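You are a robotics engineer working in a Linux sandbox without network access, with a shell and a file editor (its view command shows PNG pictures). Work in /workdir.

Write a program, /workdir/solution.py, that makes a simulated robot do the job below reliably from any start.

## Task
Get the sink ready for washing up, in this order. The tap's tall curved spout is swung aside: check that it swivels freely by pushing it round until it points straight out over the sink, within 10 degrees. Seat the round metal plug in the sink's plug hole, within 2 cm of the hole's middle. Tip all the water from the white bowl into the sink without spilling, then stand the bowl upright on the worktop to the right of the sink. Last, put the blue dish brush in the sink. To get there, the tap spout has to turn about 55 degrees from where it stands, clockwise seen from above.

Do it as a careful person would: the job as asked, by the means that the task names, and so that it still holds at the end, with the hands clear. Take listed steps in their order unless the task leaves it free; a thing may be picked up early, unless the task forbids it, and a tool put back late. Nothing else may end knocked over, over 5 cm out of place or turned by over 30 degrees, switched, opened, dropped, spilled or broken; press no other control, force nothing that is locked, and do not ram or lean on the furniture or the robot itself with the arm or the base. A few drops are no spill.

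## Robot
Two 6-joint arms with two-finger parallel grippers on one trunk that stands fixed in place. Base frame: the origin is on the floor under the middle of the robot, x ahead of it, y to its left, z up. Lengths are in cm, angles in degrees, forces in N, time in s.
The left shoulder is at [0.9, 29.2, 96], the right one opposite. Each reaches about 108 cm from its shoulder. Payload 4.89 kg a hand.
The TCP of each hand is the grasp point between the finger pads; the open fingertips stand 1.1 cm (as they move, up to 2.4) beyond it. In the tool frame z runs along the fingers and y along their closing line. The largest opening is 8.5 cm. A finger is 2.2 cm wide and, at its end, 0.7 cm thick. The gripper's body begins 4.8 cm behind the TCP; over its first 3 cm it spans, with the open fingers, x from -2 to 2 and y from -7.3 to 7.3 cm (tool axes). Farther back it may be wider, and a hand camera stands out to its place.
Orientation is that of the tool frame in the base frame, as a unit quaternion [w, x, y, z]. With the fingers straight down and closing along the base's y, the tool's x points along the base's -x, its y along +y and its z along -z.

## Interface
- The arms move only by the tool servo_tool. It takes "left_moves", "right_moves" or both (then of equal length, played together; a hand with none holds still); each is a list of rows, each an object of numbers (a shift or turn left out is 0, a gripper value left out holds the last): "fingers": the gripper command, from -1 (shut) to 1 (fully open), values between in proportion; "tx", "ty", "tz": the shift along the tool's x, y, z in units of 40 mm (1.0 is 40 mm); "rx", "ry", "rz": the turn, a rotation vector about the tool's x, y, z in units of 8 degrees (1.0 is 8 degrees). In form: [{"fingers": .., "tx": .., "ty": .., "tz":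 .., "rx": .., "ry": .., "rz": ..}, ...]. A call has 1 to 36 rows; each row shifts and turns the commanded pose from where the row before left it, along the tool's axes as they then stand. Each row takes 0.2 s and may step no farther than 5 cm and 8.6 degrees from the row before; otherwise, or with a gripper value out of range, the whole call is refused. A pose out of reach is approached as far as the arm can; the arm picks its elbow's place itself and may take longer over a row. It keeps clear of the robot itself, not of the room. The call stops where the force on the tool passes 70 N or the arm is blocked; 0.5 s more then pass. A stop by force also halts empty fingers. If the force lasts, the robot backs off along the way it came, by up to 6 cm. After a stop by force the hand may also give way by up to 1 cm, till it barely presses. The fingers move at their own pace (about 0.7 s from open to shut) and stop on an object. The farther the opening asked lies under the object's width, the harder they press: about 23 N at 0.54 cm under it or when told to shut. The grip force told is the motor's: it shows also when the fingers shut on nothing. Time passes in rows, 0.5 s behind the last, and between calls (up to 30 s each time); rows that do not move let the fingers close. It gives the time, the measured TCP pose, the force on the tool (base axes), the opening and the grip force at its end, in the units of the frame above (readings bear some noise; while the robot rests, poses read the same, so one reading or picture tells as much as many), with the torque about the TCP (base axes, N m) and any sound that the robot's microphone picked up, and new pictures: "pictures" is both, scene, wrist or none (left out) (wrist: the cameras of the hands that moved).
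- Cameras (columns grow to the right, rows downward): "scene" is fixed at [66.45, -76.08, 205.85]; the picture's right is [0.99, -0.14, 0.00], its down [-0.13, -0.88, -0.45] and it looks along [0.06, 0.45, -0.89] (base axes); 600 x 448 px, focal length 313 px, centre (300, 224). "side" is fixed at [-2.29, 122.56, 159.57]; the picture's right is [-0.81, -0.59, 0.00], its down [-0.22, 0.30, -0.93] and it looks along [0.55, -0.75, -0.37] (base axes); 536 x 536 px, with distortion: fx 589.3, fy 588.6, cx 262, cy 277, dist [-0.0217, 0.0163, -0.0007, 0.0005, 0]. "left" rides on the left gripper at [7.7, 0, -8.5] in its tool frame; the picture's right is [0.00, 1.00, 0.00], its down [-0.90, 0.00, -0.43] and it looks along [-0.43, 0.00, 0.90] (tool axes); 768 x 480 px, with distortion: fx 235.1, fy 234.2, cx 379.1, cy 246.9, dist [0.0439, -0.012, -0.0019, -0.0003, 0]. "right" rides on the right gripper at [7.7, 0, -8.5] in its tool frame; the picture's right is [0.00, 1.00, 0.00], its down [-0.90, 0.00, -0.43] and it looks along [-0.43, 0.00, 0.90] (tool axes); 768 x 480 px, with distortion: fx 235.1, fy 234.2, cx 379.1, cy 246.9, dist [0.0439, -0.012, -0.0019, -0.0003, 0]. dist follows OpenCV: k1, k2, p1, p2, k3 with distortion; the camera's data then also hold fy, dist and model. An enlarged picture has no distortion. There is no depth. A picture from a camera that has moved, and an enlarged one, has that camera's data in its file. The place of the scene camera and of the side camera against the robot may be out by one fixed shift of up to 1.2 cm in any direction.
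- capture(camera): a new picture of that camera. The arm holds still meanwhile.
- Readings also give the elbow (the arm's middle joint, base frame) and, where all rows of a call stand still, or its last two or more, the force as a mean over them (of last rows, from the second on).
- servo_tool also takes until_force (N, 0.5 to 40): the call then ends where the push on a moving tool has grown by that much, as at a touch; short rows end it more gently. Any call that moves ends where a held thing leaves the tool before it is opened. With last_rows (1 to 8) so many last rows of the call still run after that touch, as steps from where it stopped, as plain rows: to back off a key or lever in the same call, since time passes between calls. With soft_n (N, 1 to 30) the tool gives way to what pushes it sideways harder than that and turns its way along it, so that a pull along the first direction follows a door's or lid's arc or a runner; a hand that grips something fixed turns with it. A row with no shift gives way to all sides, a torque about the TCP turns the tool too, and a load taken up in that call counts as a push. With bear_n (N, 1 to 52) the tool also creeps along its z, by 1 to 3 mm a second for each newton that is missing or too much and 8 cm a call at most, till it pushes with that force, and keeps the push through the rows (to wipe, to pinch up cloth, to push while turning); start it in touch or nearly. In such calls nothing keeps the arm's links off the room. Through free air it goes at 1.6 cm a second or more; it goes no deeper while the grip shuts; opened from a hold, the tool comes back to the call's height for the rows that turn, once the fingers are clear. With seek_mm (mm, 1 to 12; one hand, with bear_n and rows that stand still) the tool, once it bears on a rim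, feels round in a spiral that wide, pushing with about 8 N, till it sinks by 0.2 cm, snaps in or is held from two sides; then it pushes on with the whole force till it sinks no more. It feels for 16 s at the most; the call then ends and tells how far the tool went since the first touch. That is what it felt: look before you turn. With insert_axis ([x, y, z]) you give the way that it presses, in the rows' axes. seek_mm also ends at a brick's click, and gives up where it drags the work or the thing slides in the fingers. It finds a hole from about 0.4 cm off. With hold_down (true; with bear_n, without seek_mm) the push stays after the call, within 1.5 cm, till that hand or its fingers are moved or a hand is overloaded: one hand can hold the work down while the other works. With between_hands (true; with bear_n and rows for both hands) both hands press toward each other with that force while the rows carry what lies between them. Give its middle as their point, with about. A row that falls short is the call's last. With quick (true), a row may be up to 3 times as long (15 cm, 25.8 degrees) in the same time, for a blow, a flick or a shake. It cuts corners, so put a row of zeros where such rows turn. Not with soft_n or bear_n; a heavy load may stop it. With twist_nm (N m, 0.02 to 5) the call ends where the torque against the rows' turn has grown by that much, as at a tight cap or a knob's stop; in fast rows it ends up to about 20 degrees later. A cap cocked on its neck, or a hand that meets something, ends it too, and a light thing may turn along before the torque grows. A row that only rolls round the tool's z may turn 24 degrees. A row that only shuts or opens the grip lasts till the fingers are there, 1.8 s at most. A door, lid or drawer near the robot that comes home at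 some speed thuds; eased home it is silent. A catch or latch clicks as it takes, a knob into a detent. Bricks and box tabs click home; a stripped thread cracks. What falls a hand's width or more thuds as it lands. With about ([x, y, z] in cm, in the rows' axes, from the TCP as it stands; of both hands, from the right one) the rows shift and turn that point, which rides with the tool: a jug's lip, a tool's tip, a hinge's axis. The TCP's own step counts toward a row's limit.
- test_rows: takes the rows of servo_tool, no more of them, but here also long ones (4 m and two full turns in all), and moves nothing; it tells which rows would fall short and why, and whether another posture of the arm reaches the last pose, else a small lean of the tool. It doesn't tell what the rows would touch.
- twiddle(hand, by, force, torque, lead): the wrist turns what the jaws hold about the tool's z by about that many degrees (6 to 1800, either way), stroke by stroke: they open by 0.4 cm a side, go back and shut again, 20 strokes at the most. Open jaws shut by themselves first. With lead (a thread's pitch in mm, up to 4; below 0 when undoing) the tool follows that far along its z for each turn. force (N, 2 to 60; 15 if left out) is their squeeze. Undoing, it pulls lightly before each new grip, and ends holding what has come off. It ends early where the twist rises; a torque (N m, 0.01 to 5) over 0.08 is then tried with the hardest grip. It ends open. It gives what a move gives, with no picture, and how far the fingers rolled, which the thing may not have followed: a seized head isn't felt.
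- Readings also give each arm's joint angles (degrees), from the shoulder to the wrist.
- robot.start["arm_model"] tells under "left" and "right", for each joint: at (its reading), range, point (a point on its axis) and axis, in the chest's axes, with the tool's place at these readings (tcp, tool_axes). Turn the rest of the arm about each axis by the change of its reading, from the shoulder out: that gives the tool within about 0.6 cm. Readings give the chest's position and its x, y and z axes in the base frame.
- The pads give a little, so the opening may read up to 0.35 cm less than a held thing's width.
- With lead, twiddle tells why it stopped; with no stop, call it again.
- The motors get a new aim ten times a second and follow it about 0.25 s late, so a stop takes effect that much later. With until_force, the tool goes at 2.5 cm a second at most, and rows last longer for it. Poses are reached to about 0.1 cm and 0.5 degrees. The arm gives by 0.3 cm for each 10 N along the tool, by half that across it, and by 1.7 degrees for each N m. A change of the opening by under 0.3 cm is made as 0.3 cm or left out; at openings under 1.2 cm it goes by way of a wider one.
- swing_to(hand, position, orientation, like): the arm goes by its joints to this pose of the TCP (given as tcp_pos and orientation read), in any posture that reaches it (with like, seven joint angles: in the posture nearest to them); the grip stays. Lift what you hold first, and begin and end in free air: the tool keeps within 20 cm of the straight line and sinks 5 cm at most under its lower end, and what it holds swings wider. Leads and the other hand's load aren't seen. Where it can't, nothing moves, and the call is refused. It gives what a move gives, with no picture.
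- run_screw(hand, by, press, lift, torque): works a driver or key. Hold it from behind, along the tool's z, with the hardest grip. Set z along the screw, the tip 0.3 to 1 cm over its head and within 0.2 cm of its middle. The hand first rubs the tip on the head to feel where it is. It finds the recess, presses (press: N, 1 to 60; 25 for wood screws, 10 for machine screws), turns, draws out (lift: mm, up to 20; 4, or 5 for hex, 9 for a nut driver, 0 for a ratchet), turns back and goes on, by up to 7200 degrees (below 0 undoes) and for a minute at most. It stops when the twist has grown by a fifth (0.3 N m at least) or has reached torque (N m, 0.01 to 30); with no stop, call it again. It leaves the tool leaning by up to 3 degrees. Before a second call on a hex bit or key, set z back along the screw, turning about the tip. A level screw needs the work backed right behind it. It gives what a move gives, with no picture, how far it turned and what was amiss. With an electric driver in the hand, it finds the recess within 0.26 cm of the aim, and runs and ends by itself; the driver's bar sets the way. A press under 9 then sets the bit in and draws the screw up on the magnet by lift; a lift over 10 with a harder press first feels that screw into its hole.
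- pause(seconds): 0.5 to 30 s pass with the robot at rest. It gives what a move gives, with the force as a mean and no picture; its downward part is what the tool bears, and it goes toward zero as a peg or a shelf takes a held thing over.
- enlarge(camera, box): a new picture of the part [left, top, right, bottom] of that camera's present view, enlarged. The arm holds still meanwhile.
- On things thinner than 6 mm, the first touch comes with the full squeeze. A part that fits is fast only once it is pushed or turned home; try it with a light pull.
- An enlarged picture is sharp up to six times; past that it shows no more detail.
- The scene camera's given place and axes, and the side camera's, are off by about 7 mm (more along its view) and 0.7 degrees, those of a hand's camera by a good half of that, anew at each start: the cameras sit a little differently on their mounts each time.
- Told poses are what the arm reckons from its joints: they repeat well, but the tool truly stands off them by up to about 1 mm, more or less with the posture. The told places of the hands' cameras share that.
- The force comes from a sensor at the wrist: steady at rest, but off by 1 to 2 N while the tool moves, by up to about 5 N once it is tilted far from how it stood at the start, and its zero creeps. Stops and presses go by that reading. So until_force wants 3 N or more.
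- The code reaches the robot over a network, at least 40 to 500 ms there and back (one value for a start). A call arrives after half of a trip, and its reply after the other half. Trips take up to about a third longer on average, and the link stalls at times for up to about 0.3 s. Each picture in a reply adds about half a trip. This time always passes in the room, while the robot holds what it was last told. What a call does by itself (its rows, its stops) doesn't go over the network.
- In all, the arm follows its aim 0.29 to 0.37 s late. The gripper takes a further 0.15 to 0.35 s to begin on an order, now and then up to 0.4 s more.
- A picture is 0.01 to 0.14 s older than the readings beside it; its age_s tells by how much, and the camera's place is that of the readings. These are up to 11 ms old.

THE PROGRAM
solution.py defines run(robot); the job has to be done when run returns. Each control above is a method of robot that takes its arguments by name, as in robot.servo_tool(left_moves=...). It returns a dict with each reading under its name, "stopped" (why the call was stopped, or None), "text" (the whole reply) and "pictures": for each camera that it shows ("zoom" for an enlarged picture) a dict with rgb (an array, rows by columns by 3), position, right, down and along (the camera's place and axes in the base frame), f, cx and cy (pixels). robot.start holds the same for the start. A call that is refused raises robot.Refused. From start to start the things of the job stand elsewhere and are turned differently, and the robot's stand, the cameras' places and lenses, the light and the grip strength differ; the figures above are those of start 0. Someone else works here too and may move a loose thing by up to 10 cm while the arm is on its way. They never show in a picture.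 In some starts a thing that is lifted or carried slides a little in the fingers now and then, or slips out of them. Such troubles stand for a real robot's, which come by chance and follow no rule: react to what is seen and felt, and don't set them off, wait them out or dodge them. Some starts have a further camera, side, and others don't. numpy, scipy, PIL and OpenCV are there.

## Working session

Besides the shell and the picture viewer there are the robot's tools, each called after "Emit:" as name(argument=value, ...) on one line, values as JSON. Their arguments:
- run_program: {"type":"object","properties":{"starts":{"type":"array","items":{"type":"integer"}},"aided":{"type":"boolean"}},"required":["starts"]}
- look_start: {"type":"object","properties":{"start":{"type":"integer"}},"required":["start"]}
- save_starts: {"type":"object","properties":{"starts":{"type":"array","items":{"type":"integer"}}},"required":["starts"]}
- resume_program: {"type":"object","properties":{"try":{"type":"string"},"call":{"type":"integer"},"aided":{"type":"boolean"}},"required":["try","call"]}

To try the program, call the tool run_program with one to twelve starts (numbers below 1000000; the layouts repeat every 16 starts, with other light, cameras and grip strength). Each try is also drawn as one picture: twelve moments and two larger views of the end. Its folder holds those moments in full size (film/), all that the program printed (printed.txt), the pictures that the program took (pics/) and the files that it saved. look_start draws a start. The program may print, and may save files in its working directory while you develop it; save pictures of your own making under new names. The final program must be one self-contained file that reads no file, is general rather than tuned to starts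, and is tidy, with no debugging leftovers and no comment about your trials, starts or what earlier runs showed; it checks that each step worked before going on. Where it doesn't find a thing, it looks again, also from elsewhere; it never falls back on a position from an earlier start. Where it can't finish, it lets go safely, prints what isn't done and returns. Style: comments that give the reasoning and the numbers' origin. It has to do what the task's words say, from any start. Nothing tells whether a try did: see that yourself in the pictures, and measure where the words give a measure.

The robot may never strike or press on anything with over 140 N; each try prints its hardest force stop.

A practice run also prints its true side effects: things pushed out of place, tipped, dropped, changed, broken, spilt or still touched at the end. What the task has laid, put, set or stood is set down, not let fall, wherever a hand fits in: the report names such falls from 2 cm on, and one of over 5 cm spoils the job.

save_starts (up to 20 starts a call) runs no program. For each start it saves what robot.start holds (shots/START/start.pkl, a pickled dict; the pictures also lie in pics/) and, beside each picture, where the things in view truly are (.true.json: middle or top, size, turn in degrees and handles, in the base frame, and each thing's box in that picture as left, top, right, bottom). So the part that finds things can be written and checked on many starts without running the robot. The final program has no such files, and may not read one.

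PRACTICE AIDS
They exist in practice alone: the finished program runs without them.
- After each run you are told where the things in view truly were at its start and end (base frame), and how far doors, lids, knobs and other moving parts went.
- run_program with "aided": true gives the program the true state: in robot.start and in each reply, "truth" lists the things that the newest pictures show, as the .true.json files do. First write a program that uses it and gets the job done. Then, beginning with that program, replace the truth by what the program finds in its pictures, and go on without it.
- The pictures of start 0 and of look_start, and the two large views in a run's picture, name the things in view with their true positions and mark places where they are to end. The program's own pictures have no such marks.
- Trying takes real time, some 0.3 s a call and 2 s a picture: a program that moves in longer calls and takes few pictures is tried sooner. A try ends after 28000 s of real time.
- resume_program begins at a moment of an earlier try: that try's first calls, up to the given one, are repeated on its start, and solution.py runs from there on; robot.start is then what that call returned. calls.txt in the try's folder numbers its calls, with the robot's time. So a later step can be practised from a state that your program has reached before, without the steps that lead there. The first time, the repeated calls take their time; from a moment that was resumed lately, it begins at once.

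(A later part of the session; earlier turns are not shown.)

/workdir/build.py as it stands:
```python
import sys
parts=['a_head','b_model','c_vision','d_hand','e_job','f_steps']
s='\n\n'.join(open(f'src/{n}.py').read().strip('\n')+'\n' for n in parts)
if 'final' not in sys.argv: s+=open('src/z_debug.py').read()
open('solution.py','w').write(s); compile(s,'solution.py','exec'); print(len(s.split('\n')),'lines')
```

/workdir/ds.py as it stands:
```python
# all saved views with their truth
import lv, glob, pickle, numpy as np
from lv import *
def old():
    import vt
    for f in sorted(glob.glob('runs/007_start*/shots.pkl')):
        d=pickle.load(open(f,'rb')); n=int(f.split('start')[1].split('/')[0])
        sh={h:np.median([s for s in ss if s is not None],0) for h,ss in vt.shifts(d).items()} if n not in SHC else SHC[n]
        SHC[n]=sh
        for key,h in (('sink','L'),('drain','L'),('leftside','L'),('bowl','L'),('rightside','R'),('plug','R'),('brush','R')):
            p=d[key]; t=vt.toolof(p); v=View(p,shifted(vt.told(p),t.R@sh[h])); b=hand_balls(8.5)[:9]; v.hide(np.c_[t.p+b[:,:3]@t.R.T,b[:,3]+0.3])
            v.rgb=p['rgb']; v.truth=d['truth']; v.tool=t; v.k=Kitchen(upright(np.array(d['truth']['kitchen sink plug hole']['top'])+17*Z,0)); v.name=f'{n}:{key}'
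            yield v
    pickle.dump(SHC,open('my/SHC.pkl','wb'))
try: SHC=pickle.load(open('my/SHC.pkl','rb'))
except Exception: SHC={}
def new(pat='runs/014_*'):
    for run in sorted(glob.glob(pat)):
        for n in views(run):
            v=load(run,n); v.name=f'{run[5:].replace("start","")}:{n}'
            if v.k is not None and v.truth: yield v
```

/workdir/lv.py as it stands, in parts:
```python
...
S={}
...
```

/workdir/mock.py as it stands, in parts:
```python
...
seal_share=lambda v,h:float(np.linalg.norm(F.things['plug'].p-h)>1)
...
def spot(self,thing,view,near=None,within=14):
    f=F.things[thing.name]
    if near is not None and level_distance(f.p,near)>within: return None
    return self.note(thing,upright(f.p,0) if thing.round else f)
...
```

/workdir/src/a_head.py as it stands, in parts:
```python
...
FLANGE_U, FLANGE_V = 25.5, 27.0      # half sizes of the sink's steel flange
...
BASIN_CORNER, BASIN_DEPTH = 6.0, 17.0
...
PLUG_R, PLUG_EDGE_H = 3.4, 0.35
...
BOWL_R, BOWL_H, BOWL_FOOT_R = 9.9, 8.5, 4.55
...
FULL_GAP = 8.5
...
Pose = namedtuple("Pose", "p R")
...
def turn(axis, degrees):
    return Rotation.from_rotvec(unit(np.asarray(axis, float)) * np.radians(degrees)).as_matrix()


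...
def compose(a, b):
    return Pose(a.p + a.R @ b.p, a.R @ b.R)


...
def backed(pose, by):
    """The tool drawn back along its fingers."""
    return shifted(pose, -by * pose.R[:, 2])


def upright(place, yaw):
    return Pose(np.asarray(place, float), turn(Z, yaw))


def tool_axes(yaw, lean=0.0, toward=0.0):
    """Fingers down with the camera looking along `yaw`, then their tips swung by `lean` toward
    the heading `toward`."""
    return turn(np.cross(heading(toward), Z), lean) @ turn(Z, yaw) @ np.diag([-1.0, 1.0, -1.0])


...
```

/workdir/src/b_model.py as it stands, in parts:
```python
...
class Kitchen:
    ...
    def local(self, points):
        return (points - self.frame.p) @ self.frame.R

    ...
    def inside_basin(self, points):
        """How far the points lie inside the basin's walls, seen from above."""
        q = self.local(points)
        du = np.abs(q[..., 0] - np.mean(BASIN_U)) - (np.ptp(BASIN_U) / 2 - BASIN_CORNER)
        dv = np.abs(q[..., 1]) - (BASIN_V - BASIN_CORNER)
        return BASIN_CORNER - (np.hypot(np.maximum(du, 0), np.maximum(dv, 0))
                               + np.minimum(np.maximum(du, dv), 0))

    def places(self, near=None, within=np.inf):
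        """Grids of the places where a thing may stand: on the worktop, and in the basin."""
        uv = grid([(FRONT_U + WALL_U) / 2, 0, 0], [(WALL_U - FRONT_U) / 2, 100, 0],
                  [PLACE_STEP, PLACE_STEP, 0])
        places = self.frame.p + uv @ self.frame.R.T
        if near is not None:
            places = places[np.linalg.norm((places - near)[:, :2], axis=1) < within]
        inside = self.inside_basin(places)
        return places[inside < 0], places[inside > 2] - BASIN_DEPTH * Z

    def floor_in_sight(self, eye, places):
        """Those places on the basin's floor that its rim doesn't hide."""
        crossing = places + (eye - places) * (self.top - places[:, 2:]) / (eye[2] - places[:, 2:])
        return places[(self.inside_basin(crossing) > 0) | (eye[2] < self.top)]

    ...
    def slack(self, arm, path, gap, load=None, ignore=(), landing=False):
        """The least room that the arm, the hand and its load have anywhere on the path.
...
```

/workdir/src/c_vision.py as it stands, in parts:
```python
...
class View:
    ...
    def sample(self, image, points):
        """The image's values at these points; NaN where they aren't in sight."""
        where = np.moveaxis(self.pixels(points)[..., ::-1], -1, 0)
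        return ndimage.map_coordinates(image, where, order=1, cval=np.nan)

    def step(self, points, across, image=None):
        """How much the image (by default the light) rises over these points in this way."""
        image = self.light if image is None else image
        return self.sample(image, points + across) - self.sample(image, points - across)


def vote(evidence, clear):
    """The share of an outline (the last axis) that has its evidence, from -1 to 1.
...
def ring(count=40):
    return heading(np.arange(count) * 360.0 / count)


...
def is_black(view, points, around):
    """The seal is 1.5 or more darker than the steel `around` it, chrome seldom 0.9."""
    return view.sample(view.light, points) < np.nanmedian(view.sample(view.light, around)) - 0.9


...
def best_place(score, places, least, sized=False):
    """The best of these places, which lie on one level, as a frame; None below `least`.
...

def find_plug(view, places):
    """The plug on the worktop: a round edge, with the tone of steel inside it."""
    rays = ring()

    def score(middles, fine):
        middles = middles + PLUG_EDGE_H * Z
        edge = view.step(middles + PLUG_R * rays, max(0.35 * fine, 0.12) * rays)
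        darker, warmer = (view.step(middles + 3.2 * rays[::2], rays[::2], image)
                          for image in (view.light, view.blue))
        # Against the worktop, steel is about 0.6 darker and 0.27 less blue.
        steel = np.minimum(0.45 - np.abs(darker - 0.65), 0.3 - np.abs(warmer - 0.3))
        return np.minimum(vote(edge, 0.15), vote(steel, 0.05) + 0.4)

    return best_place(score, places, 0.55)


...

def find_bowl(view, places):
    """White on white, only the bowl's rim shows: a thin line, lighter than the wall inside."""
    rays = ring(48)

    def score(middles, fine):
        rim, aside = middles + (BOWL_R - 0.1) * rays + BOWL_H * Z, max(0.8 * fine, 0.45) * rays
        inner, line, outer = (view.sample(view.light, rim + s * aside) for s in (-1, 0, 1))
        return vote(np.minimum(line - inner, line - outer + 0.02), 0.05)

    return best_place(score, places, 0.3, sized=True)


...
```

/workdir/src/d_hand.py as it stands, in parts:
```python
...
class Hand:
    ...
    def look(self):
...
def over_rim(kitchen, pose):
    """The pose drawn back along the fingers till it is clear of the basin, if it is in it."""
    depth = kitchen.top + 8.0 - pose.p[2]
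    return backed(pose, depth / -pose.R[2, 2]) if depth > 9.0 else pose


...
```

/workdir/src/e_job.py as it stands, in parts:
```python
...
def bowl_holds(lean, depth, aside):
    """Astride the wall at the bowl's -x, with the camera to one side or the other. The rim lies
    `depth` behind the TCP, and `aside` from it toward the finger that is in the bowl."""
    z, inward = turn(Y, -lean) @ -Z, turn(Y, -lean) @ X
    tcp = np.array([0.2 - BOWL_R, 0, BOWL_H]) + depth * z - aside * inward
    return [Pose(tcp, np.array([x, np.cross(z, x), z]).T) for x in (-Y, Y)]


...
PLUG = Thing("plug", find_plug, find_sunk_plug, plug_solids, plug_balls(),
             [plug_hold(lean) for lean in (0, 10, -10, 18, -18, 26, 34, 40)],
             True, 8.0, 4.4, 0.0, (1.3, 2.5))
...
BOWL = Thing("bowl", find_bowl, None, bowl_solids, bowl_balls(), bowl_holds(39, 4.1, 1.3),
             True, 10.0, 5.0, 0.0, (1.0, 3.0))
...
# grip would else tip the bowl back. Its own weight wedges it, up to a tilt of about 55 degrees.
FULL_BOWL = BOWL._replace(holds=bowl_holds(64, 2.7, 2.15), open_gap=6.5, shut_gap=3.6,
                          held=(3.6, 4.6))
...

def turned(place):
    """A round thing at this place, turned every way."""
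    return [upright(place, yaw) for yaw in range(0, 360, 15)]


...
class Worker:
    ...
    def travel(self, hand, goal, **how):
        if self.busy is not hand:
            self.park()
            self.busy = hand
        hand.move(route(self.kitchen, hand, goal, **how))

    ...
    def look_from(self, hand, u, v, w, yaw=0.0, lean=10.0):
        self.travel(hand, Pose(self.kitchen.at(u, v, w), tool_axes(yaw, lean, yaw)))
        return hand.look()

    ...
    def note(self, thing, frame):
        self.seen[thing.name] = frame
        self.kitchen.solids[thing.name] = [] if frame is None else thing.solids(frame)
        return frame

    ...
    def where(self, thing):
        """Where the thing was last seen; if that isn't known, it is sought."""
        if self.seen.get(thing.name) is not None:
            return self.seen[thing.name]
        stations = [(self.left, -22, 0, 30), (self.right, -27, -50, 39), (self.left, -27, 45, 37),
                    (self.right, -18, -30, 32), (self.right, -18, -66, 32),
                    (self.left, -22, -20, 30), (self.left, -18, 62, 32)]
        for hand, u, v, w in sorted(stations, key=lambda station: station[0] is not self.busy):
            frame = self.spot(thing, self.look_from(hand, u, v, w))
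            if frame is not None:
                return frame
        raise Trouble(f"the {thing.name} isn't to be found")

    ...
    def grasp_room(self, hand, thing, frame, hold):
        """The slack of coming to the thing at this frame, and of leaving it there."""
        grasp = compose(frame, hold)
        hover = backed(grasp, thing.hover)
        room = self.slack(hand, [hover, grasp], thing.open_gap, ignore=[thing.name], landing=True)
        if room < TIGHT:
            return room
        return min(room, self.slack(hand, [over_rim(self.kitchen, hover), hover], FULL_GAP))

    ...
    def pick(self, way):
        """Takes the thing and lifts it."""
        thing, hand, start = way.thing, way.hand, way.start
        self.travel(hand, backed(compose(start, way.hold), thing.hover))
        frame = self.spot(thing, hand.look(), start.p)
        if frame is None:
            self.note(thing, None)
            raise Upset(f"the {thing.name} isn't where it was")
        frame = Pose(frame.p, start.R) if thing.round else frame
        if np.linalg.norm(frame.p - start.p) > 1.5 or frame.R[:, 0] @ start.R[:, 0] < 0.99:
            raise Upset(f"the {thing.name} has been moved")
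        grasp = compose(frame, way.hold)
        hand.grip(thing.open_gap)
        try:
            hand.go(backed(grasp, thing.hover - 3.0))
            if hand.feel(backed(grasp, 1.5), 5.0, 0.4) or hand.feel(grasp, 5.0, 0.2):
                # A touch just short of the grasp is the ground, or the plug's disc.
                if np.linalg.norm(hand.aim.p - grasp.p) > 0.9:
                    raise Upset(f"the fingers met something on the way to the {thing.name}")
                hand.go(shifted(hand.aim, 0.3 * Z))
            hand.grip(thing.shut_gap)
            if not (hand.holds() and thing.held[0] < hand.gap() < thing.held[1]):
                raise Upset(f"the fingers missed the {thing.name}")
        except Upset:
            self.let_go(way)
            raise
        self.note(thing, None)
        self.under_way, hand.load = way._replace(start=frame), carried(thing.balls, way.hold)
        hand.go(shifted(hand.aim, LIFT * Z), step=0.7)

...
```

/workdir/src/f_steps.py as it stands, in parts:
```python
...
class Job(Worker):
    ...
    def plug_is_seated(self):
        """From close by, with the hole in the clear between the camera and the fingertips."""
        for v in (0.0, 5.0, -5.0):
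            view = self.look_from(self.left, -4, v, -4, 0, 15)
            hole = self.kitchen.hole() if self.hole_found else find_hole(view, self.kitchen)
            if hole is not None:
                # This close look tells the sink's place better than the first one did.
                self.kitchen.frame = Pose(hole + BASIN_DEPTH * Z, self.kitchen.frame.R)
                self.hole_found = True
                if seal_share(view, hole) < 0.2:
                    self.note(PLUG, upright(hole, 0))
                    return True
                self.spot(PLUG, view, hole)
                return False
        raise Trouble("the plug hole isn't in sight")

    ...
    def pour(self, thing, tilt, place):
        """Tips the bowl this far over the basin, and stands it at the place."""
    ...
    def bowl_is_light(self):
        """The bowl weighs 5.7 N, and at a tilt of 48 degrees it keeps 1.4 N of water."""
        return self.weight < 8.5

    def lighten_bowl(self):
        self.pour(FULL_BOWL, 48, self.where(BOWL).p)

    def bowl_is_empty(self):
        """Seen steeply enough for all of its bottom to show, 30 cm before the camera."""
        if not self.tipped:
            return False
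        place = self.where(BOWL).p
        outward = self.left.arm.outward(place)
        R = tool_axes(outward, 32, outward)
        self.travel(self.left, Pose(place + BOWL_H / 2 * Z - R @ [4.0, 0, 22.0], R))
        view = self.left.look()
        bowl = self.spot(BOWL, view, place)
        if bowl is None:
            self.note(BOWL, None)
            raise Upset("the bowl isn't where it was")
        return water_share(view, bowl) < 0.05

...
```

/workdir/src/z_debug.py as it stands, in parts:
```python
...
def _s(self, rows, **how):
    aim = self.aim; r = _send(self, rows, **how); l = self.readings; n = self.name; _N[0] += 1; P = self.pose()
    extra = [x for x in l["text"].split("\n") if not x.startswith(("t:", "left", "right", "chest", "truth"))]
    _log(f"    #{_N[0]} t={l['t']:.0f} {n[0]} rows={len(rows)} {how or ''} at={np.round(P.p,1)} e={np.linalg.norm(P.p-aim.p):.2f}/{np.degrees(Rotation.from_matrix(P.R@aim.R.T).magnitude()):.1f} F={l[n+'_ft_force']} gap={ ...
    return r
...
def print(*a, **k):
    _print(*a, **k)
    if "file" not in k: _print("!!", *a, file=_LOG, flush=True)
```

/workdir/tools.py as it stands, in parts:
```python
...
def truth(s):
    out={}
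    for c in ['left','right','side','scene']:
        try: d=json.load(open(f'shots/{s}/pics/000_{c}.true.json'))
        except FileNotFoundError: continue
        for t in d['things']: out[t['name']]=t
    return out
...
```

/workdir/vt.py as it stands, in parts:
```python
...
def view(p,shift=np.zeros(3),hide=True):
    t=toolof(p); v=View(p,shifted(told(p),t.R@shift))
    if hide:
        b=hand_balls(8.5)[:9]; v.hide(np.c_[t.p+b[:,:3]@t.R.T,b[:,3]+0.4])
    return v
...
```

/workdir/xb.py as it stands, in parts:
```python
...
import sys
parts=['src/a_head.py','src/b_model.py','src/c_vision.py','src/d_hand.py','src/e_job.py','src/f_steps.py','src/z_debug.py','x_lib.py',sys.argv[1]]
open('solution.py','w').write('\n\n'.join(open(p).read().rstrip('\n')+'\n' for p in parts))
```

```bash
cd /workdir && python3 - <<'E'
import re
s=open('src/c_vision.py').read()
a=s.index('def find_plug('); b=s.index('def find_bowl(')
s=s[:a]+'''def plug_edge(view, middles, fine, image=None):
    """How much the image rises outward over the edge of the plug's disc."""
    rays = ring()
    return view.step(middles + PLUG_R * rays + PLUG_EDGE_H * Z, max(0.35 * fine, 0.15) * rays, image)


def find_plug(view, places):
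    """The plug on the worktop: a round edge, with the tone of steel inside it.

    In the hand's shadow the worktop is as dark as steel, but it stays the bluer of the two."""
    images = view.light, view.blue, view.green
    worktop = [np.nanmedian(view.sample(image, places)) for image in images]

    def score(middles, fine):
        edge = (vote(np.abs(plug_edge(view, middles, fine)), 0.15)
                + vote(plug_edge(view, middles, fine, view.blue), 0.06)) / 2
        light, blue, green = (view.sample(image, middles + 2.2 * ring(12) + 0.6 * Z) - tone
                              for image, tone in zip(images, worktop))
        # Steel is 0.3 to 0.9 darker than the lit worktop, 0.25 less blue and hardly greener.
        steel = (np.abs(light + 0.6) < 0.45) & (np.abs(blue + 0.3) < 0.25) & (np.abs(green) < 0.13)
        return edge * np.minimum(1.0, 2 * steel.mean(-1))

    return best_place(score, places, 0.5)


def find_sunk_plug(view, places):
    """The plug on the sink's floor: a round edge of either sign, with no black seal inside it."""
    inside = np.concatenate([r * ring(16) for r in (1.5, 2.1, 2.7)]) + 0.3 * Z

    def score(middles, fine):
        black = is_black(view, middles + inside, places[::7]).mean(-1)
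        return vote(np.abs(plug_edge(view, middles, fine)), 0.15) - 2 * black

    return best_place(score, places, 0.6)


'''+s[b:]
open('src/c_vision.py','w').write(s)
E
cat > v3.py <<'E'
from ds import *
import itertools,sys,warnings
warnings.simplefilter('ignore')
np.set_printoptions(precision=2,suppress=True,linewidth=200)
Q=[]; _s=S['search']
def s2(*a,**k):
    r=_s(*a,**k); Q.append(r); return r
S['search']=s2
def q(fn,v,pl):
    Q.clear()
    if not len(pl): return None,-9
    fn(v,pl); return Q[-1] if Q else (None,-9)
src=itertools.chain(old(),new()) if len(sys.argv)<2 else new(sys.argv[1])
for v in src:
    top,floor=v.k.places(); floor=v.k.floor_in_sight(v.camera.p,floor)
    P=np.array(v.truth['plug']['centre'],float) if 'plug' in v.truth else np.array([0,0,0.])
    out=v.name
    for fn,pl,here in ((find_plug,top,P[2]>80),(find_sunk_plug,floor,60<P[2]<80)):
        d=np.hypot(*(pl-P)[:,:2].T)
        if here and (d<1.5).any() and np.isfinite(v.sample(v.light,np.r_[P[:2],pl[0,2]]+3.4*ring())).mean()>.7:
            b,s=q(fn,v,np.r_[pl[d<1.5],pl[d>6][::40]]); out+=f' | {fn.__name__[5:]} d={np.linalg.norm(P-v.camera.p):.0f} TRUE {s:.2f} {(b-P)[:2]}'
        b,s=q(fn,v,pl[d>3] if here else pl)
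        if s>0.4: out+=f' | {fn.__name__[5:]} false {s:.2f} {v.k.local(b)[:2]}'
    if '|' in out: print(out,flush=True)
E
timeout 570 python3 v3.py
```

```text
16:sink | plug d=73 TRUE 0.83 [-0.1   0.15] | plug false 0.55 [-22.3 -23.6] | sunk_plug false 0.56 [-1.4  -1.05]
16:leftside | plug false 0.52 [ 9.1  75.65] | sunk_plug false 0.88 [-0.4  0.4]
16:bowl | plug false 0.44 [-15.5   29.25] | sunk_plug false 0.48 [11.6 16.6]
16:rightside | plug d=61 TRUE 0.77 [ 0.1  -0.15] | plug false 0.41 [-5.75 33.75] | sunk_plug false 0.86 [-0.45 -0.75]
16:plug | plug d=21 TRUE 0.83 [-0.2 -0.1] | plug false 0.57 [ -3.75 -24.35] | sunk_plug false 0.52 [10.65 15.7 ]
16:brush | plug d=42 TRUE 0.80 [ 0.15 -0.05] | sunk_plug false 0.96 [-0.5  -0.75]
18:sink | plug d=68 TRUE 0.87 [ 0.55 -0.5 ] | plug false 0.60 [-21.9 -24. ] | sunk_plug false 0.48 [11.05 17.7 ]
18:leftside | plug false 0.45 [ 9.55 88.3 ] | sunk_plug false 0.91 [ 0.35 -0.1 ]
18:bowl | plug false 0.43 [ 9.5  87.05]
18:rightside | plug d=56 TRUE 0.75 [-1.   -0.55] | sunk_plug false 0.83 [-1.65 -1.4 ]
18:plug | plug d=22 TRUE 0.87 [-0.6 -0.2] | plug false 0.52 [ 20.35 -24.6 ] | sunk_plug false 0.96 [-1.05 -1.5 ]
18:brush | plug d=35 TRUE 0.87 [ 0.05 -0.55]
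19:sink | plug d=60 TRUE 0.78 [-0.05 -0.6 ] | plug false 0.47 [ 3.9 31.2] | sunk_plug false 0.54 [-0.85  0.5 ]
19:drain | sunk_plug false 0.48 [12.7  14.65]
19:leftside | plug d=95 TRUE 0.72 [-0.3 -1.3] | plug false 0.57 [ -2.9 -35.7] | sunk_plug false 0.88 [-0.4  -0.45]
19:bowl | plug false 0.45 [23.  23.6] | sunk_plug false 0.52 [-15.6  18. ]
19:rightside | plug d=58 TRUE 0.72 [ 0.   -0.35] | sunk_plug false 0.86 [-0.65 -1.  ]
19:plug | plug d=22 TRUE 0.86 [-0.  -0.2] | sunk_plug false 0.97 [-0.4 -1.1]
19:brush | plug false 0.43 [-22.2 -23.2] | sunk_plug false 0.94 [-0.75 -1.2 ]
21:sink | plug d=63 TRUE 0.77 [-0.3  0.3] | plug false 0.56 [-22.35 -23.45] | sunk_plug false 0.72 [-1.15  0.45]
21:drain | sunk_plug false 0.41 [12.4  15.45]
21:leftside | plug d=96 TRUE 0.71 [-0.3  0.9] | plug false 0.41 [-19.2  90.5] | sunk_plug false 0.82 [-0.55  0.7 ]
21:bowl | sunk_plug false 0.47 [11.6 16.2]
21:rightside | plug d=56 TRUE 0.72 [ 0.15 -0.  ] | sunk_plug false 0.86 [ 0.  -0.4]
21:plug | plug d=21 TRUE 0.84 [ 0. -0.] | plug false 0.44 [-13.55 -45.35] | sunk_plug false 0.96 [-0.25 -0.65]
21:brush | plug false 0.47 [-22.2 -24.2] | sunk_plug false 0.60 [0.  1.1]
22:sink | plug d=69 TRUE 0.85 [-0.65 -0.15] | plug false 0.55 [-22.8 -23.7] | sunk_plug false 0.43 [-2.3  0. ]
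22:drain | sunk_plug false 0.53 [ 10.7  -16.45]
22:leftside | plug false 0.46 [-14.5  88.4] | sunk_plug false 0.89 [-1.3  0.2]
22:bowl | plug false 0.42 [27.2  86.45]
22:rightside | plug d=52 TRUE 0.76 [-0.55 -0.1 ] | sunk_plug false 0.89 [-1.05 -0.6 ]
22:plug | plug d=22 TRUE 0.89 [-0.4 -0. ] | sunk_plug false 0.81 [-0.55  0.35]
22:brush | plug false 0.53 [-22.45 -24.35] | sunk_plug false 0.51 [10.55 17.6 ]
23:sink | plug d=73 TRUE 0.87 [-0.4  -0.45] | plug false 0.57 [-22.65 -23.9 ] | sunk_plug false 0.46 [-0.85  1.1 ]
23:drain | sunk_plug false 0.50 [12.55 15.45]
23:leftside | plug false 0.60 [ 9.  72.4] | sunk_plug false 0.92 [-0.85  0.  ]
23:bowl | plug false 0.41 [19.  99.9]
23:rightside | plug d=54 TRUE 0.76 [-0.5  -0.35] | plug false 0.46 [27.75  4.45] | sunk_plug false 0.83 [-1.25 -1.15]
23:plug | plug d=22 TRUE 0.88 [-0.35 -0.15] | sunk_plug false 0.52 [10.05 16.8 ]
23:brush | plug d=35 TRUE 0.89 [-0.4  0.2]
24:sink | plug d=74 TRUE 0.81 [-0.6 -0.6] | plug false 0.58 [-22.6 -23.8] | sunk_plug false 0.45 [10.45 17.1 ]
24:drain | sunk_plug false 0.43 [ 11.25 -16.85]
24:leftside | plug d=102 TRUE 0.76 [-0.95 -0.7 ] | plug false 0.40 [-13.75  88.4 ] | sunk_plug false 0.93 [-1.05 -0.1 ]
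24:bowl | plug false 0.46 [22.35 23.25]
24:rightside | plug d=65 TRUE 0.69 [0.2 0.1] | sunk_plug false 0.83 [-0.3  -0.35]
24:plug | plug d=22 TRUE 0.80 [-0.1  0. ] | plug false 0.44 [22.05 -2.55] | sunk_plug false 0.97 [-0.15 -0.8 ]
24:brush | plug d=39 TRUE 0.81 [0.3  0.05] | plug false 0.46 [22.25 -2.6 ] | sunk_plug false 0.96 [-0.45 -0.4 ]
26:sink | plug d=73 TRUE 0.85 [ 0.  -0.7] | plug false 0.58 [-22.25 -23.95] | sunk_plug false 0.69 [-0.45  0.95]
26:drain | sunk_plug false 0.44 [ 11.3 -17.2]
26:leftside | plug false 0.50 [ 9.25 73.7 ] | sunk_plug false 0.85 [-0.25 -0.4 ]
26:bowl | sunk_plug false 0.57 [10.6 16.6]
26:rightside | plug d=50 TRUE 0.82 [-0.25  0.05] | plug false 0.44 [ 2.65 33.75] | sunk_plug false 0.89 [-0.15 -0.55]
26:plug | plug d=22 TRUE 0.93 [-0.25  0.05] | sunk_plug false 0.46 [11.5  3.8]
26:brush | plug d=30 TRUE 0.72 [ 0.45 -0.1 ] | plug false 0.44 [22.6  -0.35] | sunk_plug false 0.96 [-0.25 -0.4 ]
28:sink | plug d=83 TRUE 0.78 [-0.25 -0.25] | plug false 0.58 [-22.55 -23.7 ] | sunk_plug false 0.46 [-0.8  1.3]
28:drain | sunk_plug false 0.44 [12.1 15.9]
28:leftside | plug false 0.44 [-15.45  87.15] | sunk_plug false 0.88 [-0.75  0.25]
28:bowl | plug false 0.48 [22.2 23.7]
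28:rightside | plug d=62 TRUE 0.68 [-0.55 -0.25] | sunk_plug false 0.72 [-0.9  -1.15]
28:plug | plug d=22 TRUE 0.82 [-0.3  -0.15]
28:brush | plug d=35 TRUE 0.82 [-0.55  0.  ] | plug false 0.41 [ 20.7 -24.4] | sunk_plug false 0.94 [-1.15 -1.4 ]
30:sink | plug d=63 TRUE 0.88 [ 0.6  -0.15] | plug false 0.55 [-21.95 -23.7 ] | sunk_plug false 0.46 [10.8  18.25]
30:leftside | plug false 0.58 [ 9.95 73.5 ] | sunk_plug false 0.88 [0.35 0.2 ]
30:bowl | plug false 0.42 [-28.25  32.75] | sunk_plug false 0.48 [ 9.35 19.1 ]
30:rightside | plug d=50 TRUE 0.77 [-0.1   0.15] | sunk_plug false 0.83 [0.2  0.05]
30:plug | plug d=22 TRUE 0.87 [-0.25 -0.05] | sunk_plug false 0.87 [ 0.2  -0.05]
30:brush | plug d=30 TRUE 0.82 [-0.05  0.15] | plug false 0.47 [-11.  -23.9] | sunk_plug false 0.43 [12.3   4.35]
014_1:7 | plug d=75 TRUE 0.82 [-0.39  0.27] | plug false 0.49 [-22.1  -23.25] | sunk_plug false 0.55 [ 10.55 -17.2 ]
014_1:21 | plug d=75 TRUE 0.80 [-0.39  0.12] | plug false 0.60 [-22.05 -23.1 ] | sunk_plug false 0.56 [ 10.5 -17.2]
014_1:23 | plug false 0.44 [20.95 -0.4 ]
014_1:25 | sunk_plug false 0.50 [ 10.85 -18.05]
014_1:28 | plug d=51 TRUE 0.79 [-0.19  0.01] | plug false 0.41 [ 3.45 38.25] | sunk_plug false 0.90 [-0.6  -0.45]
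014_1:32 | plug d=21 TRUE 0.80 [ 0.21 -0.19] | sunk_plug false 0.55 [ 10.8  -12.75]
014_1:47 | sunk_plug d=20 TRUE 0.93 [-0.04 -0.44] | sunk_plug false 0.49 [-11.95  -6.15]
014_1:50 | sunk_plug d=23 TRUE 0.90 [-0.39 -0.34] | sunk_plug false 0.54 [ 10.5  -18.15]
014_1:53 | plug false 0.43 [ 4.05 38.2 ] | sunk_plug d=87 TRUE 0.82 [-0.09 -0.04] | sunk_plug false 0.44 [-12.9   18.75]
014_1:55 | plug false 0.47 [-22.5 -23.8] | sunk_plug d=68 TRUE 0.66 [-0.09  0.56] | sunk_plug false 0.54 [10.9 17.9]
014_1:70 | plug false 0.43 [-21.95  -3.15] | sunk_plug d=53 TRUE 0.93 [ 0.31 -0.09] | sunk_plug false 0.49 [ 11.3 -17.2]
014_1:73 | plug false 0.41 [ 3.7 38.1] | sunk_plug d=87 TRUE 0.81 [-0.29 -0.09] | sunk_plug false 0.47 [-13.15  18.75]
014_1:101 | plug false 0.41 [ 3.8  38.65] | sunk_plug false 0.43 [-7.3 17. ]
014_1:124 | plug false 0.43 [-22.5 -23.9] | sunk_plug d=66 TRUE 0.69 [0.46 0.06] | sunk_plug false 0.41 [-1.35  3.4 ]
014_1:127 | sunk_plug false 0.51 [ 10.7  -15.95]
014_1:129 | plug false 0.43 [-34.55 -13.55] | sunk_plug d=51 TRUE 0.89 [ 0.66 -0.04] | sunk_plug false 0.44 [-11.75 -18.7 ]
014_1:143 | sunk_plug d=26 TRUE 0.90 [ 0.16 -0.54] | sunk_plug false 0.58 [-16.2 -10.1]
014_1:146 | sunk_plug d=23 TRUE 0.83 [-0.39 -0.29] | sunk_plug false 0.55 [-13.3   7. ]
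014_1:148 | plug false 0.46 [-11.8  -39.05] | sunk_plug false 0.47 [ 10.4 -17.7]
014_1:150 | plug false 0.46 [20.8  -0.65]
014_3:7 | plug d=74 TRUE 0.74 [-0.69  1.73] | plug false 0.60 [-21.45 -22.15] | sunk_plug false 0.57 [ 10.9  -17.05]
014_3:9 | plug false 0.42 [21.  -0.1]
014_3:18 | plug d=74 TRUE 0.75 [-0.69  1.73] | plug false 0.57 [-21.25 -22.3 ] | sunk_plug false 0.57 [ 10.9  -17.05]
014_3:20 | plug false 0.42 [21.   -0.25]
014_3:22 | sunk_plug false 0.58 [ 10.9 -17.8]
014_3:25 | plug d=60 TRUE 0.74 [-0.15 -0.28] | sunk_plug false 0.85 [-0.45 -1.05]
014_3:29 | plug d=20 TRUE 0.72 [-0.25 -0.03] | sunk_plug false 0.46 [ 11.6  -16.75]
014_3:44 | sunk_plug d=21 TRUE 0.89 [-0.08 -0.4 ] | sunk_plug false 0.48 [-11.95  -6.25]
014_3:47 | sunk_plug d=23 TRUE 0.92 [-0.22  0.1 ] | sunk_plug false 0.61 [ 10.8 -17.8]
014_3:50 | sunk_plug d=88 TRUE 0.73 [-0.23 -1.35] | sunk_plug false 0.43 [-0.5 -2.1]
014_3:52 | sunk_plug d=66 TRUE 0.82 [-0.28 -0.46] | sunk_plug false 0.49 [10.45 17.65]
014_3:67 | plug false 0.52 [-21.85 -24.35] | sunk_plug d=49 TRUE 0.94 [-0.47 -0.3 ] | sunk_plug false 0.51 [ 10.75 -17.5 ]
014_3:70 | sunk_plug d=88 TRUE 0.73 [-0.18 -1.3 ] | sunk_plug false 0.44 [-0.31 -1.75]
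014_3:73 | sunk_plug false 0.49 [-8.25 18.2 ]
014_3:75 | plug false 0.56 [-22.25  23.45] | sunk_plug d=62 TRUE 0.81 [-0.51  0.65] | sunk_plug false 0.48 [10.7  17.65]
014_3:77 | sunk_plug false 0.48 [-7.95 18.2 ]
014_3:79 | plug false 0.56 [-22.2 -23.6] | sunk_plug d=62 TRUE 0.84 [-0.51  0.65] | sunk_plug false 0.47 [10.55 17.65]
014_3:81 | sunk_plug false 0.49 [-8.25 18.25]
014_3:83 | plug false 0.56 [-22.25 -23.55] | sunk_plug d=62 TRUE 0.83 [-0.46  0.65] | sunk_plug false 0.48 [10.65 17.65]
014_3:85 | sunk_plug false 0.48 [-8.2 18.2]
014_3:87 | plug false 0.56 [-22.2  -23.55] | sunk_plug d=62 TRUE 0.84 [-0.46  0.65] | sunk_plug false 0.47 [10.6 17.8]
014_3:89 | sunk_plug false 0.48 [-8.25 18.25]
014_3:91 | plug false 0.56 [-22.3  -23.55] | sunk_plug d=62 TRUE 0.84 [-0.46  0.65] | sunk_plug false 0.46 [10.6 17.8]
014_3:93 | sunk_plug false 0.48 [-8.3 18.2]
014_3:95 | plug false 0.56 [-22.1 -23.6] | sunk_plug d=62 TRUE 0.84 [-0.51  0.65] | sunk_plug false 0.47 [10.6  17.85]
014_3:97 | sunk_plug false 0.48 [-8.25 18.2 ]
014_3:99 | plug false 0.56 [-22.25  23.45] | sunk_plug d=62 TRUE 0.82 [-0.36  0.6 ] | sunk_plug false 0.46 [10.6 17.9]
014_3:101 | sunk_plug false 0.48 [-8.2 18.2]
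014_4:7 | plug d=90 TRUE 0.45 [-0.34  0.3 ] | plug false 0.54 [-21.95 -23.4 ] | sunk_plug false 0.54 [ 10.9  -17.95]
014_4:9 | plug false 0.40 [21.35 -0.45]
014_4:21 | plug d=90 TRUE 0.46 [-0.29  0.4 ] | plug false 0.54 [-22.05 -23.2 ] | sunk_plug false 0.56 [ 10.8  -17.75]
014_4:23 | plug false 0.41 [21.2 -0.5]
014_4:25 | sunk_plug false 0.55 [ 10.85 -18.2 ]
014_4:28 | plug d=61 TRUE 0.76 [-0.3   0.21] | sunk_plug false 0.87 [-0.7  0.2]
014_4:30 | plug d=20 TRUE 0.84 [ 0.   -0.09] | sunk_plug false 0.55 [10.75 19.35]
014_4:44 | plug d=20 TRUE 0.85 [ 0.1  -0.09] | plug false 0.64 [-22.35 -22.9 ] | sunk_plug false 0.42 [10.7  18.15]
014_4:48 | sunk_plug false 0.56 [ 11.05 -17.95]
014_4:50 | sunk_plug false 0.59 [0.3  1.05]
014_4:60 | sunk_plug false 0.57 [ 11.1 -17.9]
014_4:62 | sunk_plug false 0.61 [-0.05  1.15]
014_4:72 | sunk_plug false 0.58 [ 10.85 -18.  ]
014_4:74 | sunk_plug false 0.60 [-0.05  1.05]
014_4:84 | sunk_plug false 0.58 [ 11.  -18.1]
014_4:86 | plug d=52 TRUE 0.87 [-0.2   0.21] | plug false 0.56 [-22.25 -23.55] | sunk_plug false 0.59 [-0.7  1.4]
014_4:88 | plug d=19 TRUE 0.75 [-0.05 -0.09] | plug false 0.67 [-22.35 -23.2 ]
014_4:103 | sunk_plug d=19 TRUE 0.97 [ 0.1  -0.04] | sunk_plug false 0.48 [-11.35  -6.  ]
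014_4:106 | sunk_plug d=22 TRUE 0.83 [-0.35  0.31] | sunk_plug false 0.53 [ 10.95 -17.65]
014_4:109 | sunk_plug d=87 TRUE 0.72 [-0.3  -0.14] | sunk_plug false 0.48 [10.95 19.  ]
014_4:124 | plug false 0.61 [-22.2 -23.5] | sunk_plug d=51 TRUE 0.49 [ 0.15 -0.29] | sunk_plug false 0.45 [ 10.65 -18.25]
014_4:126 | plug false 0.57 [-22.3  -23.55] | sunk_plug d=60 TRUE 0.74 [-0.15 -0.09] | sunk_plug false 0.42 [10.7  17.95]
014_4:128 | sunk_plug d=82 TRUE 0.33 [-13.35   1.71] | sunk_plug false 0.41 [ 10.5 -18.3]
014_4:130 | plug false 0.57 [-22.3  23.8] | sunk_plug d=64 TRUE 0.72 [-0.1   0.06] | sunk_plug false 0.43 [ 8.9  18.55]
014_4:133 | plug false 0.44 [ 8.95 85.75] | sunk_plug d=86 TRUE 0.30 [-16.75  -8.19] | sunk_plug false 0.43 [ 10.4 -18.3]
014_4:136 | plug false 0.45 [-22.55  -5.85] | sunk_plug d=87 TRUE 0.70 [-0.1   0.66] | sunk_plug false 0.46 [ 8.5  19.45]
014_4:138 | sunk_plug d=68 TRUE 0.79 [-0.15  0.46] | sunk_plug false 0.42 [ 7.75 19.25]
014_4:140 | plug false 0.55 [-22.4  -23.85] | sunk_plug d=90 TRUE 0.70 [-0.05  0.81] | sunk_plug false 0.46 [-6.35 17.5 ]
014_6:7 | plug d=83 TRUE 0.75 [0.03 0.12] | plug false 0.43 [-20.35 -23.6 ] | sunk_plug false 0.48 [ 11.1 -16.7]
014_6:9 | plug false 0.44 [21.15 -0.35]
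014_6:22 | plug d=83 TRUE 0.75 [0.08 0.07] | plug false 0.48 [-21.65 -22.9 ] | sunk_plug false 0.56 [ 11.05 -17.8 ]
014_6:24 | plug false 0.43 [21.1 -0.4]
014_6:26 | sunk_plug false 0.58 [ 11.1 -17.1]
014_6:29 | plug d=52 TRUE 0.79 [-0.24  0.08] | plug false 0.41 [24.25  1.3 ] | sunk_plug false 0.86 [-0.35 -0.25]
014_6:31 | plug d=20 TRUE 0.78 [-0.13 -0.02] | plug false 0.42 [18.3  1.2] | sunk_plug false 0.94 [-0.2 -0.8]
014_6:34 | sunk_plug false 0.60 [ 10.4  -17.85]
014_6:36 | sunk_plug false 0.63 [-16.    18.25]
014_6:46 | sunk_plug false 0.59 [ 10.9  -17.75]
014_6:48 | sunk_plug false 0.66 [-16.  18.]
014_6:50 | sunk_plug false 0.60 [ 10.95 -17.75]
014_6:52 | sunk_plug false 0.65 [-15.85  18.2 ]
014_6:62 | sunk_plug false 0.64 [ 10.85 -17.6 ]
014_6:64 | sunk_plug false 0.64 [-16.35  18.  ]
014_6:66 | sunk_plug false 0.61 [ 10.85 -17.75]
014_6:68 | sunk_plug false 0.63 [-16.1  18.3]
014_6:78 | sunk_plug false 0.61 [ 10.9 -17.8]
014_6:80 | sunk_plug false 0.61 [-16.3   17.95]
014_6:82 | sunk_plug false 0.60 [ 10.95 -17.55]
014_6:84 | sunk_plug false 0.64 [-15.8   18.25]
014_6:86 | sunk_plug false 0.59 [ 10.85 -17.85]
```

```bash
cd /workdir && python3 - <<'E'
def sub(f,a,b):
    s=open(f).read(); assert s.count(a)==1,(f,a,s.count(a)); open(f,'w').write(s.replace(a,b))
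sub('src/c_vision.py','return best_place(score, places, 0.5)','return best_place(score, places, 0.62)')
sub('src/c_vision.py','''    """The plug on the sink's floor: a round edge of either sign, with no black seal inside it."""
''','''    """The plug on the sink's floor: a round edge of either sign, with no black seal inside it.

    From over 42 cm away the seal blurs, and the empty hole looks like the plug."""
    places = places[np.linalg.norm(places - view.camera.p, axis=1) < 42.0]
''')
sub('src/c_vision.py','''return vote(np.abs(plug_edge(view, middles, fine)), 0.15) - 2 * black

    return best_place(score, places, 0.6)''','''return vote(np.abs(plug_edge(view, middles, fine)), 0.15) - 2 * black

    return best_place(score, places, 0.66)''')
sub('src/b_model.py','''        """Grids of the places where a thing may stand: on the worktop, and in the basin."""''',
'''        """Grids of the places where a thing may stand: on the worktop, and in the basin.

        The corners of the flange and of the basin are left out: they are as round as the plug."""''')
sub('src/b_model.py','''        inside = self.inside_basin(places)
        return places[inside < 0], places[inside > 2] - BASIN_DEPTH * Z''','''        inside = self.inside_basin(places)
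        corner = np.abs(np.abs(self.local(places)[:, :2]) - [FLANGE_U - 3.4, FLANGE_V - 3.4]).max(1)
        return places[(inside < 0) & (corner > 2.5)], places[inside > 4.2] - BASIN_DEPTH * Z''')
sub('src/e_job.py','''def turned(place):''','''def lookout(thing, hold):
    """The tool's pose for the last look, in the thing's frame: back along the fingers, and raised
    if they lean by over 40 degrees, since from lower down the bowl's rim closes to a line."""
    lean = np.degrees(np.arccos(-hold.R[2, 2]))
    return compose(Pose(np.zeros(3), turn(Y, max(lean - 40.0, 0.0))), backed(hold, thing.hover))


def turned(place):''')
sub('src/e_job.py','''        return min(room, self.slack(hand, [over_rim(self.kitchen, hover), hover], FULL_GAP))''',
'''        look = compose(frame, lookout(thing, hold))
        return min(room, self.slack(hand, [over_rim(self.kitchen, look), look, hover], FULL_GAP))''')
sub('src/e_job.py','''        self.travel(hand, backed(compose(start, way.hold), thing.hover))''','''        self.travel(hand, compose(start, lookout(thing, way.hold)))''')
sub('src/e_job.py','''(self.left, -22, -20, 30), (self.left, -18, 62, 32)]''','''(self.left, -22, -20, 30), (self.left, -18, 62, 32), (self.left, -9, 0, 4)]''')
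sub('src/e_job.py','bowl_holds(64, 2.7, 2.15)','bowl_holds(64, 2.9, 2.15)')
sub('src/f_steps.py','''                if seal_share(view, hole) < 0.2:
                    self.note(PLUG, upright(hole, 0))
                    return True
                self.spot(PLUG, view, hole)
                return False
''','''                seated = seal_share(view, hole) < 0.2
                if seated:
                    self.note(PLUG, upright(hole, 0))
                return seated
''')
sub('src/f_steps.py','''        """Seen steeply enough for all of its bottom to show, 30 cm before the camera."""
        if not self.tipped:
            return False
        place = self.where(BOWL).p
        outward = self.left.arm.outward(place)
        R = tool_axes(outward, 32, outward)
        self.travel(self.left, Pose(place + BOWL_H / 2 * Z - R @ [4.0, 0, 22.0], R))
        view = self.left.look()
''','''        """Seen from above, so that all of its bottom shows."""
        if not self.tipped:
            return False
        place = self.where(BOWL).p
        u, v, _ = self.kitchen.local(place)
        view = self.look_from(self.right if v < 0 else self.left, min(u - 6, -16), v, 28)
''')
sub('src/f_steps.py','''at a tilt of 48 degrees it keeps 1.4 N of water."""
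        return self.weight < 8.5''','''at a tilt of 38 degrees it keeps 2.7 N of water."""
        return self.weight < 9.5''')
sub('src/f_steps.py','self.pour(FULL_BOWL, 48,','self.pour(FULL_BOWL, 38,')
E
python3 build.py; timeout 550 python3 mock.py 0 10 15 3 6 2>&1 | cut -c1-420
```

```text
1503 lines
0 cpu 3 sim 433 calls 115 looks 24 l:spout->-0 (plug lean 10 room 3.5) r:plug->[-26. -33.] (plug lean 26 room 3.3) l:plug->[ 0. -0.] pour(-90, -11.0, 4) (bowl lean 64 room 2.1) l:bowl->[-14.1  34.8] pour(-90, -11.0, 4) (bowl lean 39 room 2.7) l:bowl->[  5. -48.] (brush lean 0 room 3.4) l:brush->[-9.5  0. ]
10 cpu 3 sim 439 calls 116 looks 24 r:spout->-1 (plug lean 0 room 3.5) r:plug->[-26. -45.] (plug lean 26 room 3.5) l:plug->[ 0. -0.] pour(-90, -11.0, 4) (bowl lean 64 room 2.1) l:bowl->[-2.3 39.1] pour(-100, -11.0, 4) (bowl lean 39 room 3.5) l:bowl->[-16. -54.] (brush lean 24 room 2.6) l:brush->[-9.5  4. ]
15 cpu 3 sim 450 calls 118 looks 24 r:spout->-1 (plug lean 0 room 3.5) r:plug->[-26. -42.] (plug lean 26 room 3.5) l:plug->[ 0. -0.] pour(-90, -11.0, 4) (bowl lean 64 room 3.1) l:bowl->[-25.2  45.9] pour(-90, -11.0, 4) (bowl lean 39 room 3.5) l:bowl->[  2. -42.] (brush lean 12 room 3.5) l:brush->[-9.5  4. ]
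3 cpu 2 sim 425 calls 114 looks 24 l:spout->-0 (plug lean 26 room 3.3) l:plug->[ 0. -0.] (brush lean 0 room 3.5) r:brush->[-29.5 -14. ] pour(-90, -11.0, 4) (bowl lean 64 room 2.1) l:bowl->[-0.9 37.4] pour(-90, -11.0, 4) (bowl lean 39 room 3.5) l:bowl->[-19. -42.] (brush lean 0 room 3.4) l:brush->[-9.5 -0. ]
6 cpu 3 sim 484 calls 131 looks 27 r:spout->1 (plug lean 0 room 3.5) r:plug->[-26. -36.] (plug lean 26 room 3.5) l:plug->[0. 0.] (brush lean 0 room 3.5) r:brush->[-29.5 -14. ] pour(-90, -11.0, 4) (bowl lean 64 room 2.1) l:bowl->[-16.9  49.8] pour(-100, -11.0, 4) (bowl lean 39 room 3.5) l:bowl->[-19. -42.] (brush lean 0 room 3.4) l:brush->[-9.5  0. ]
```

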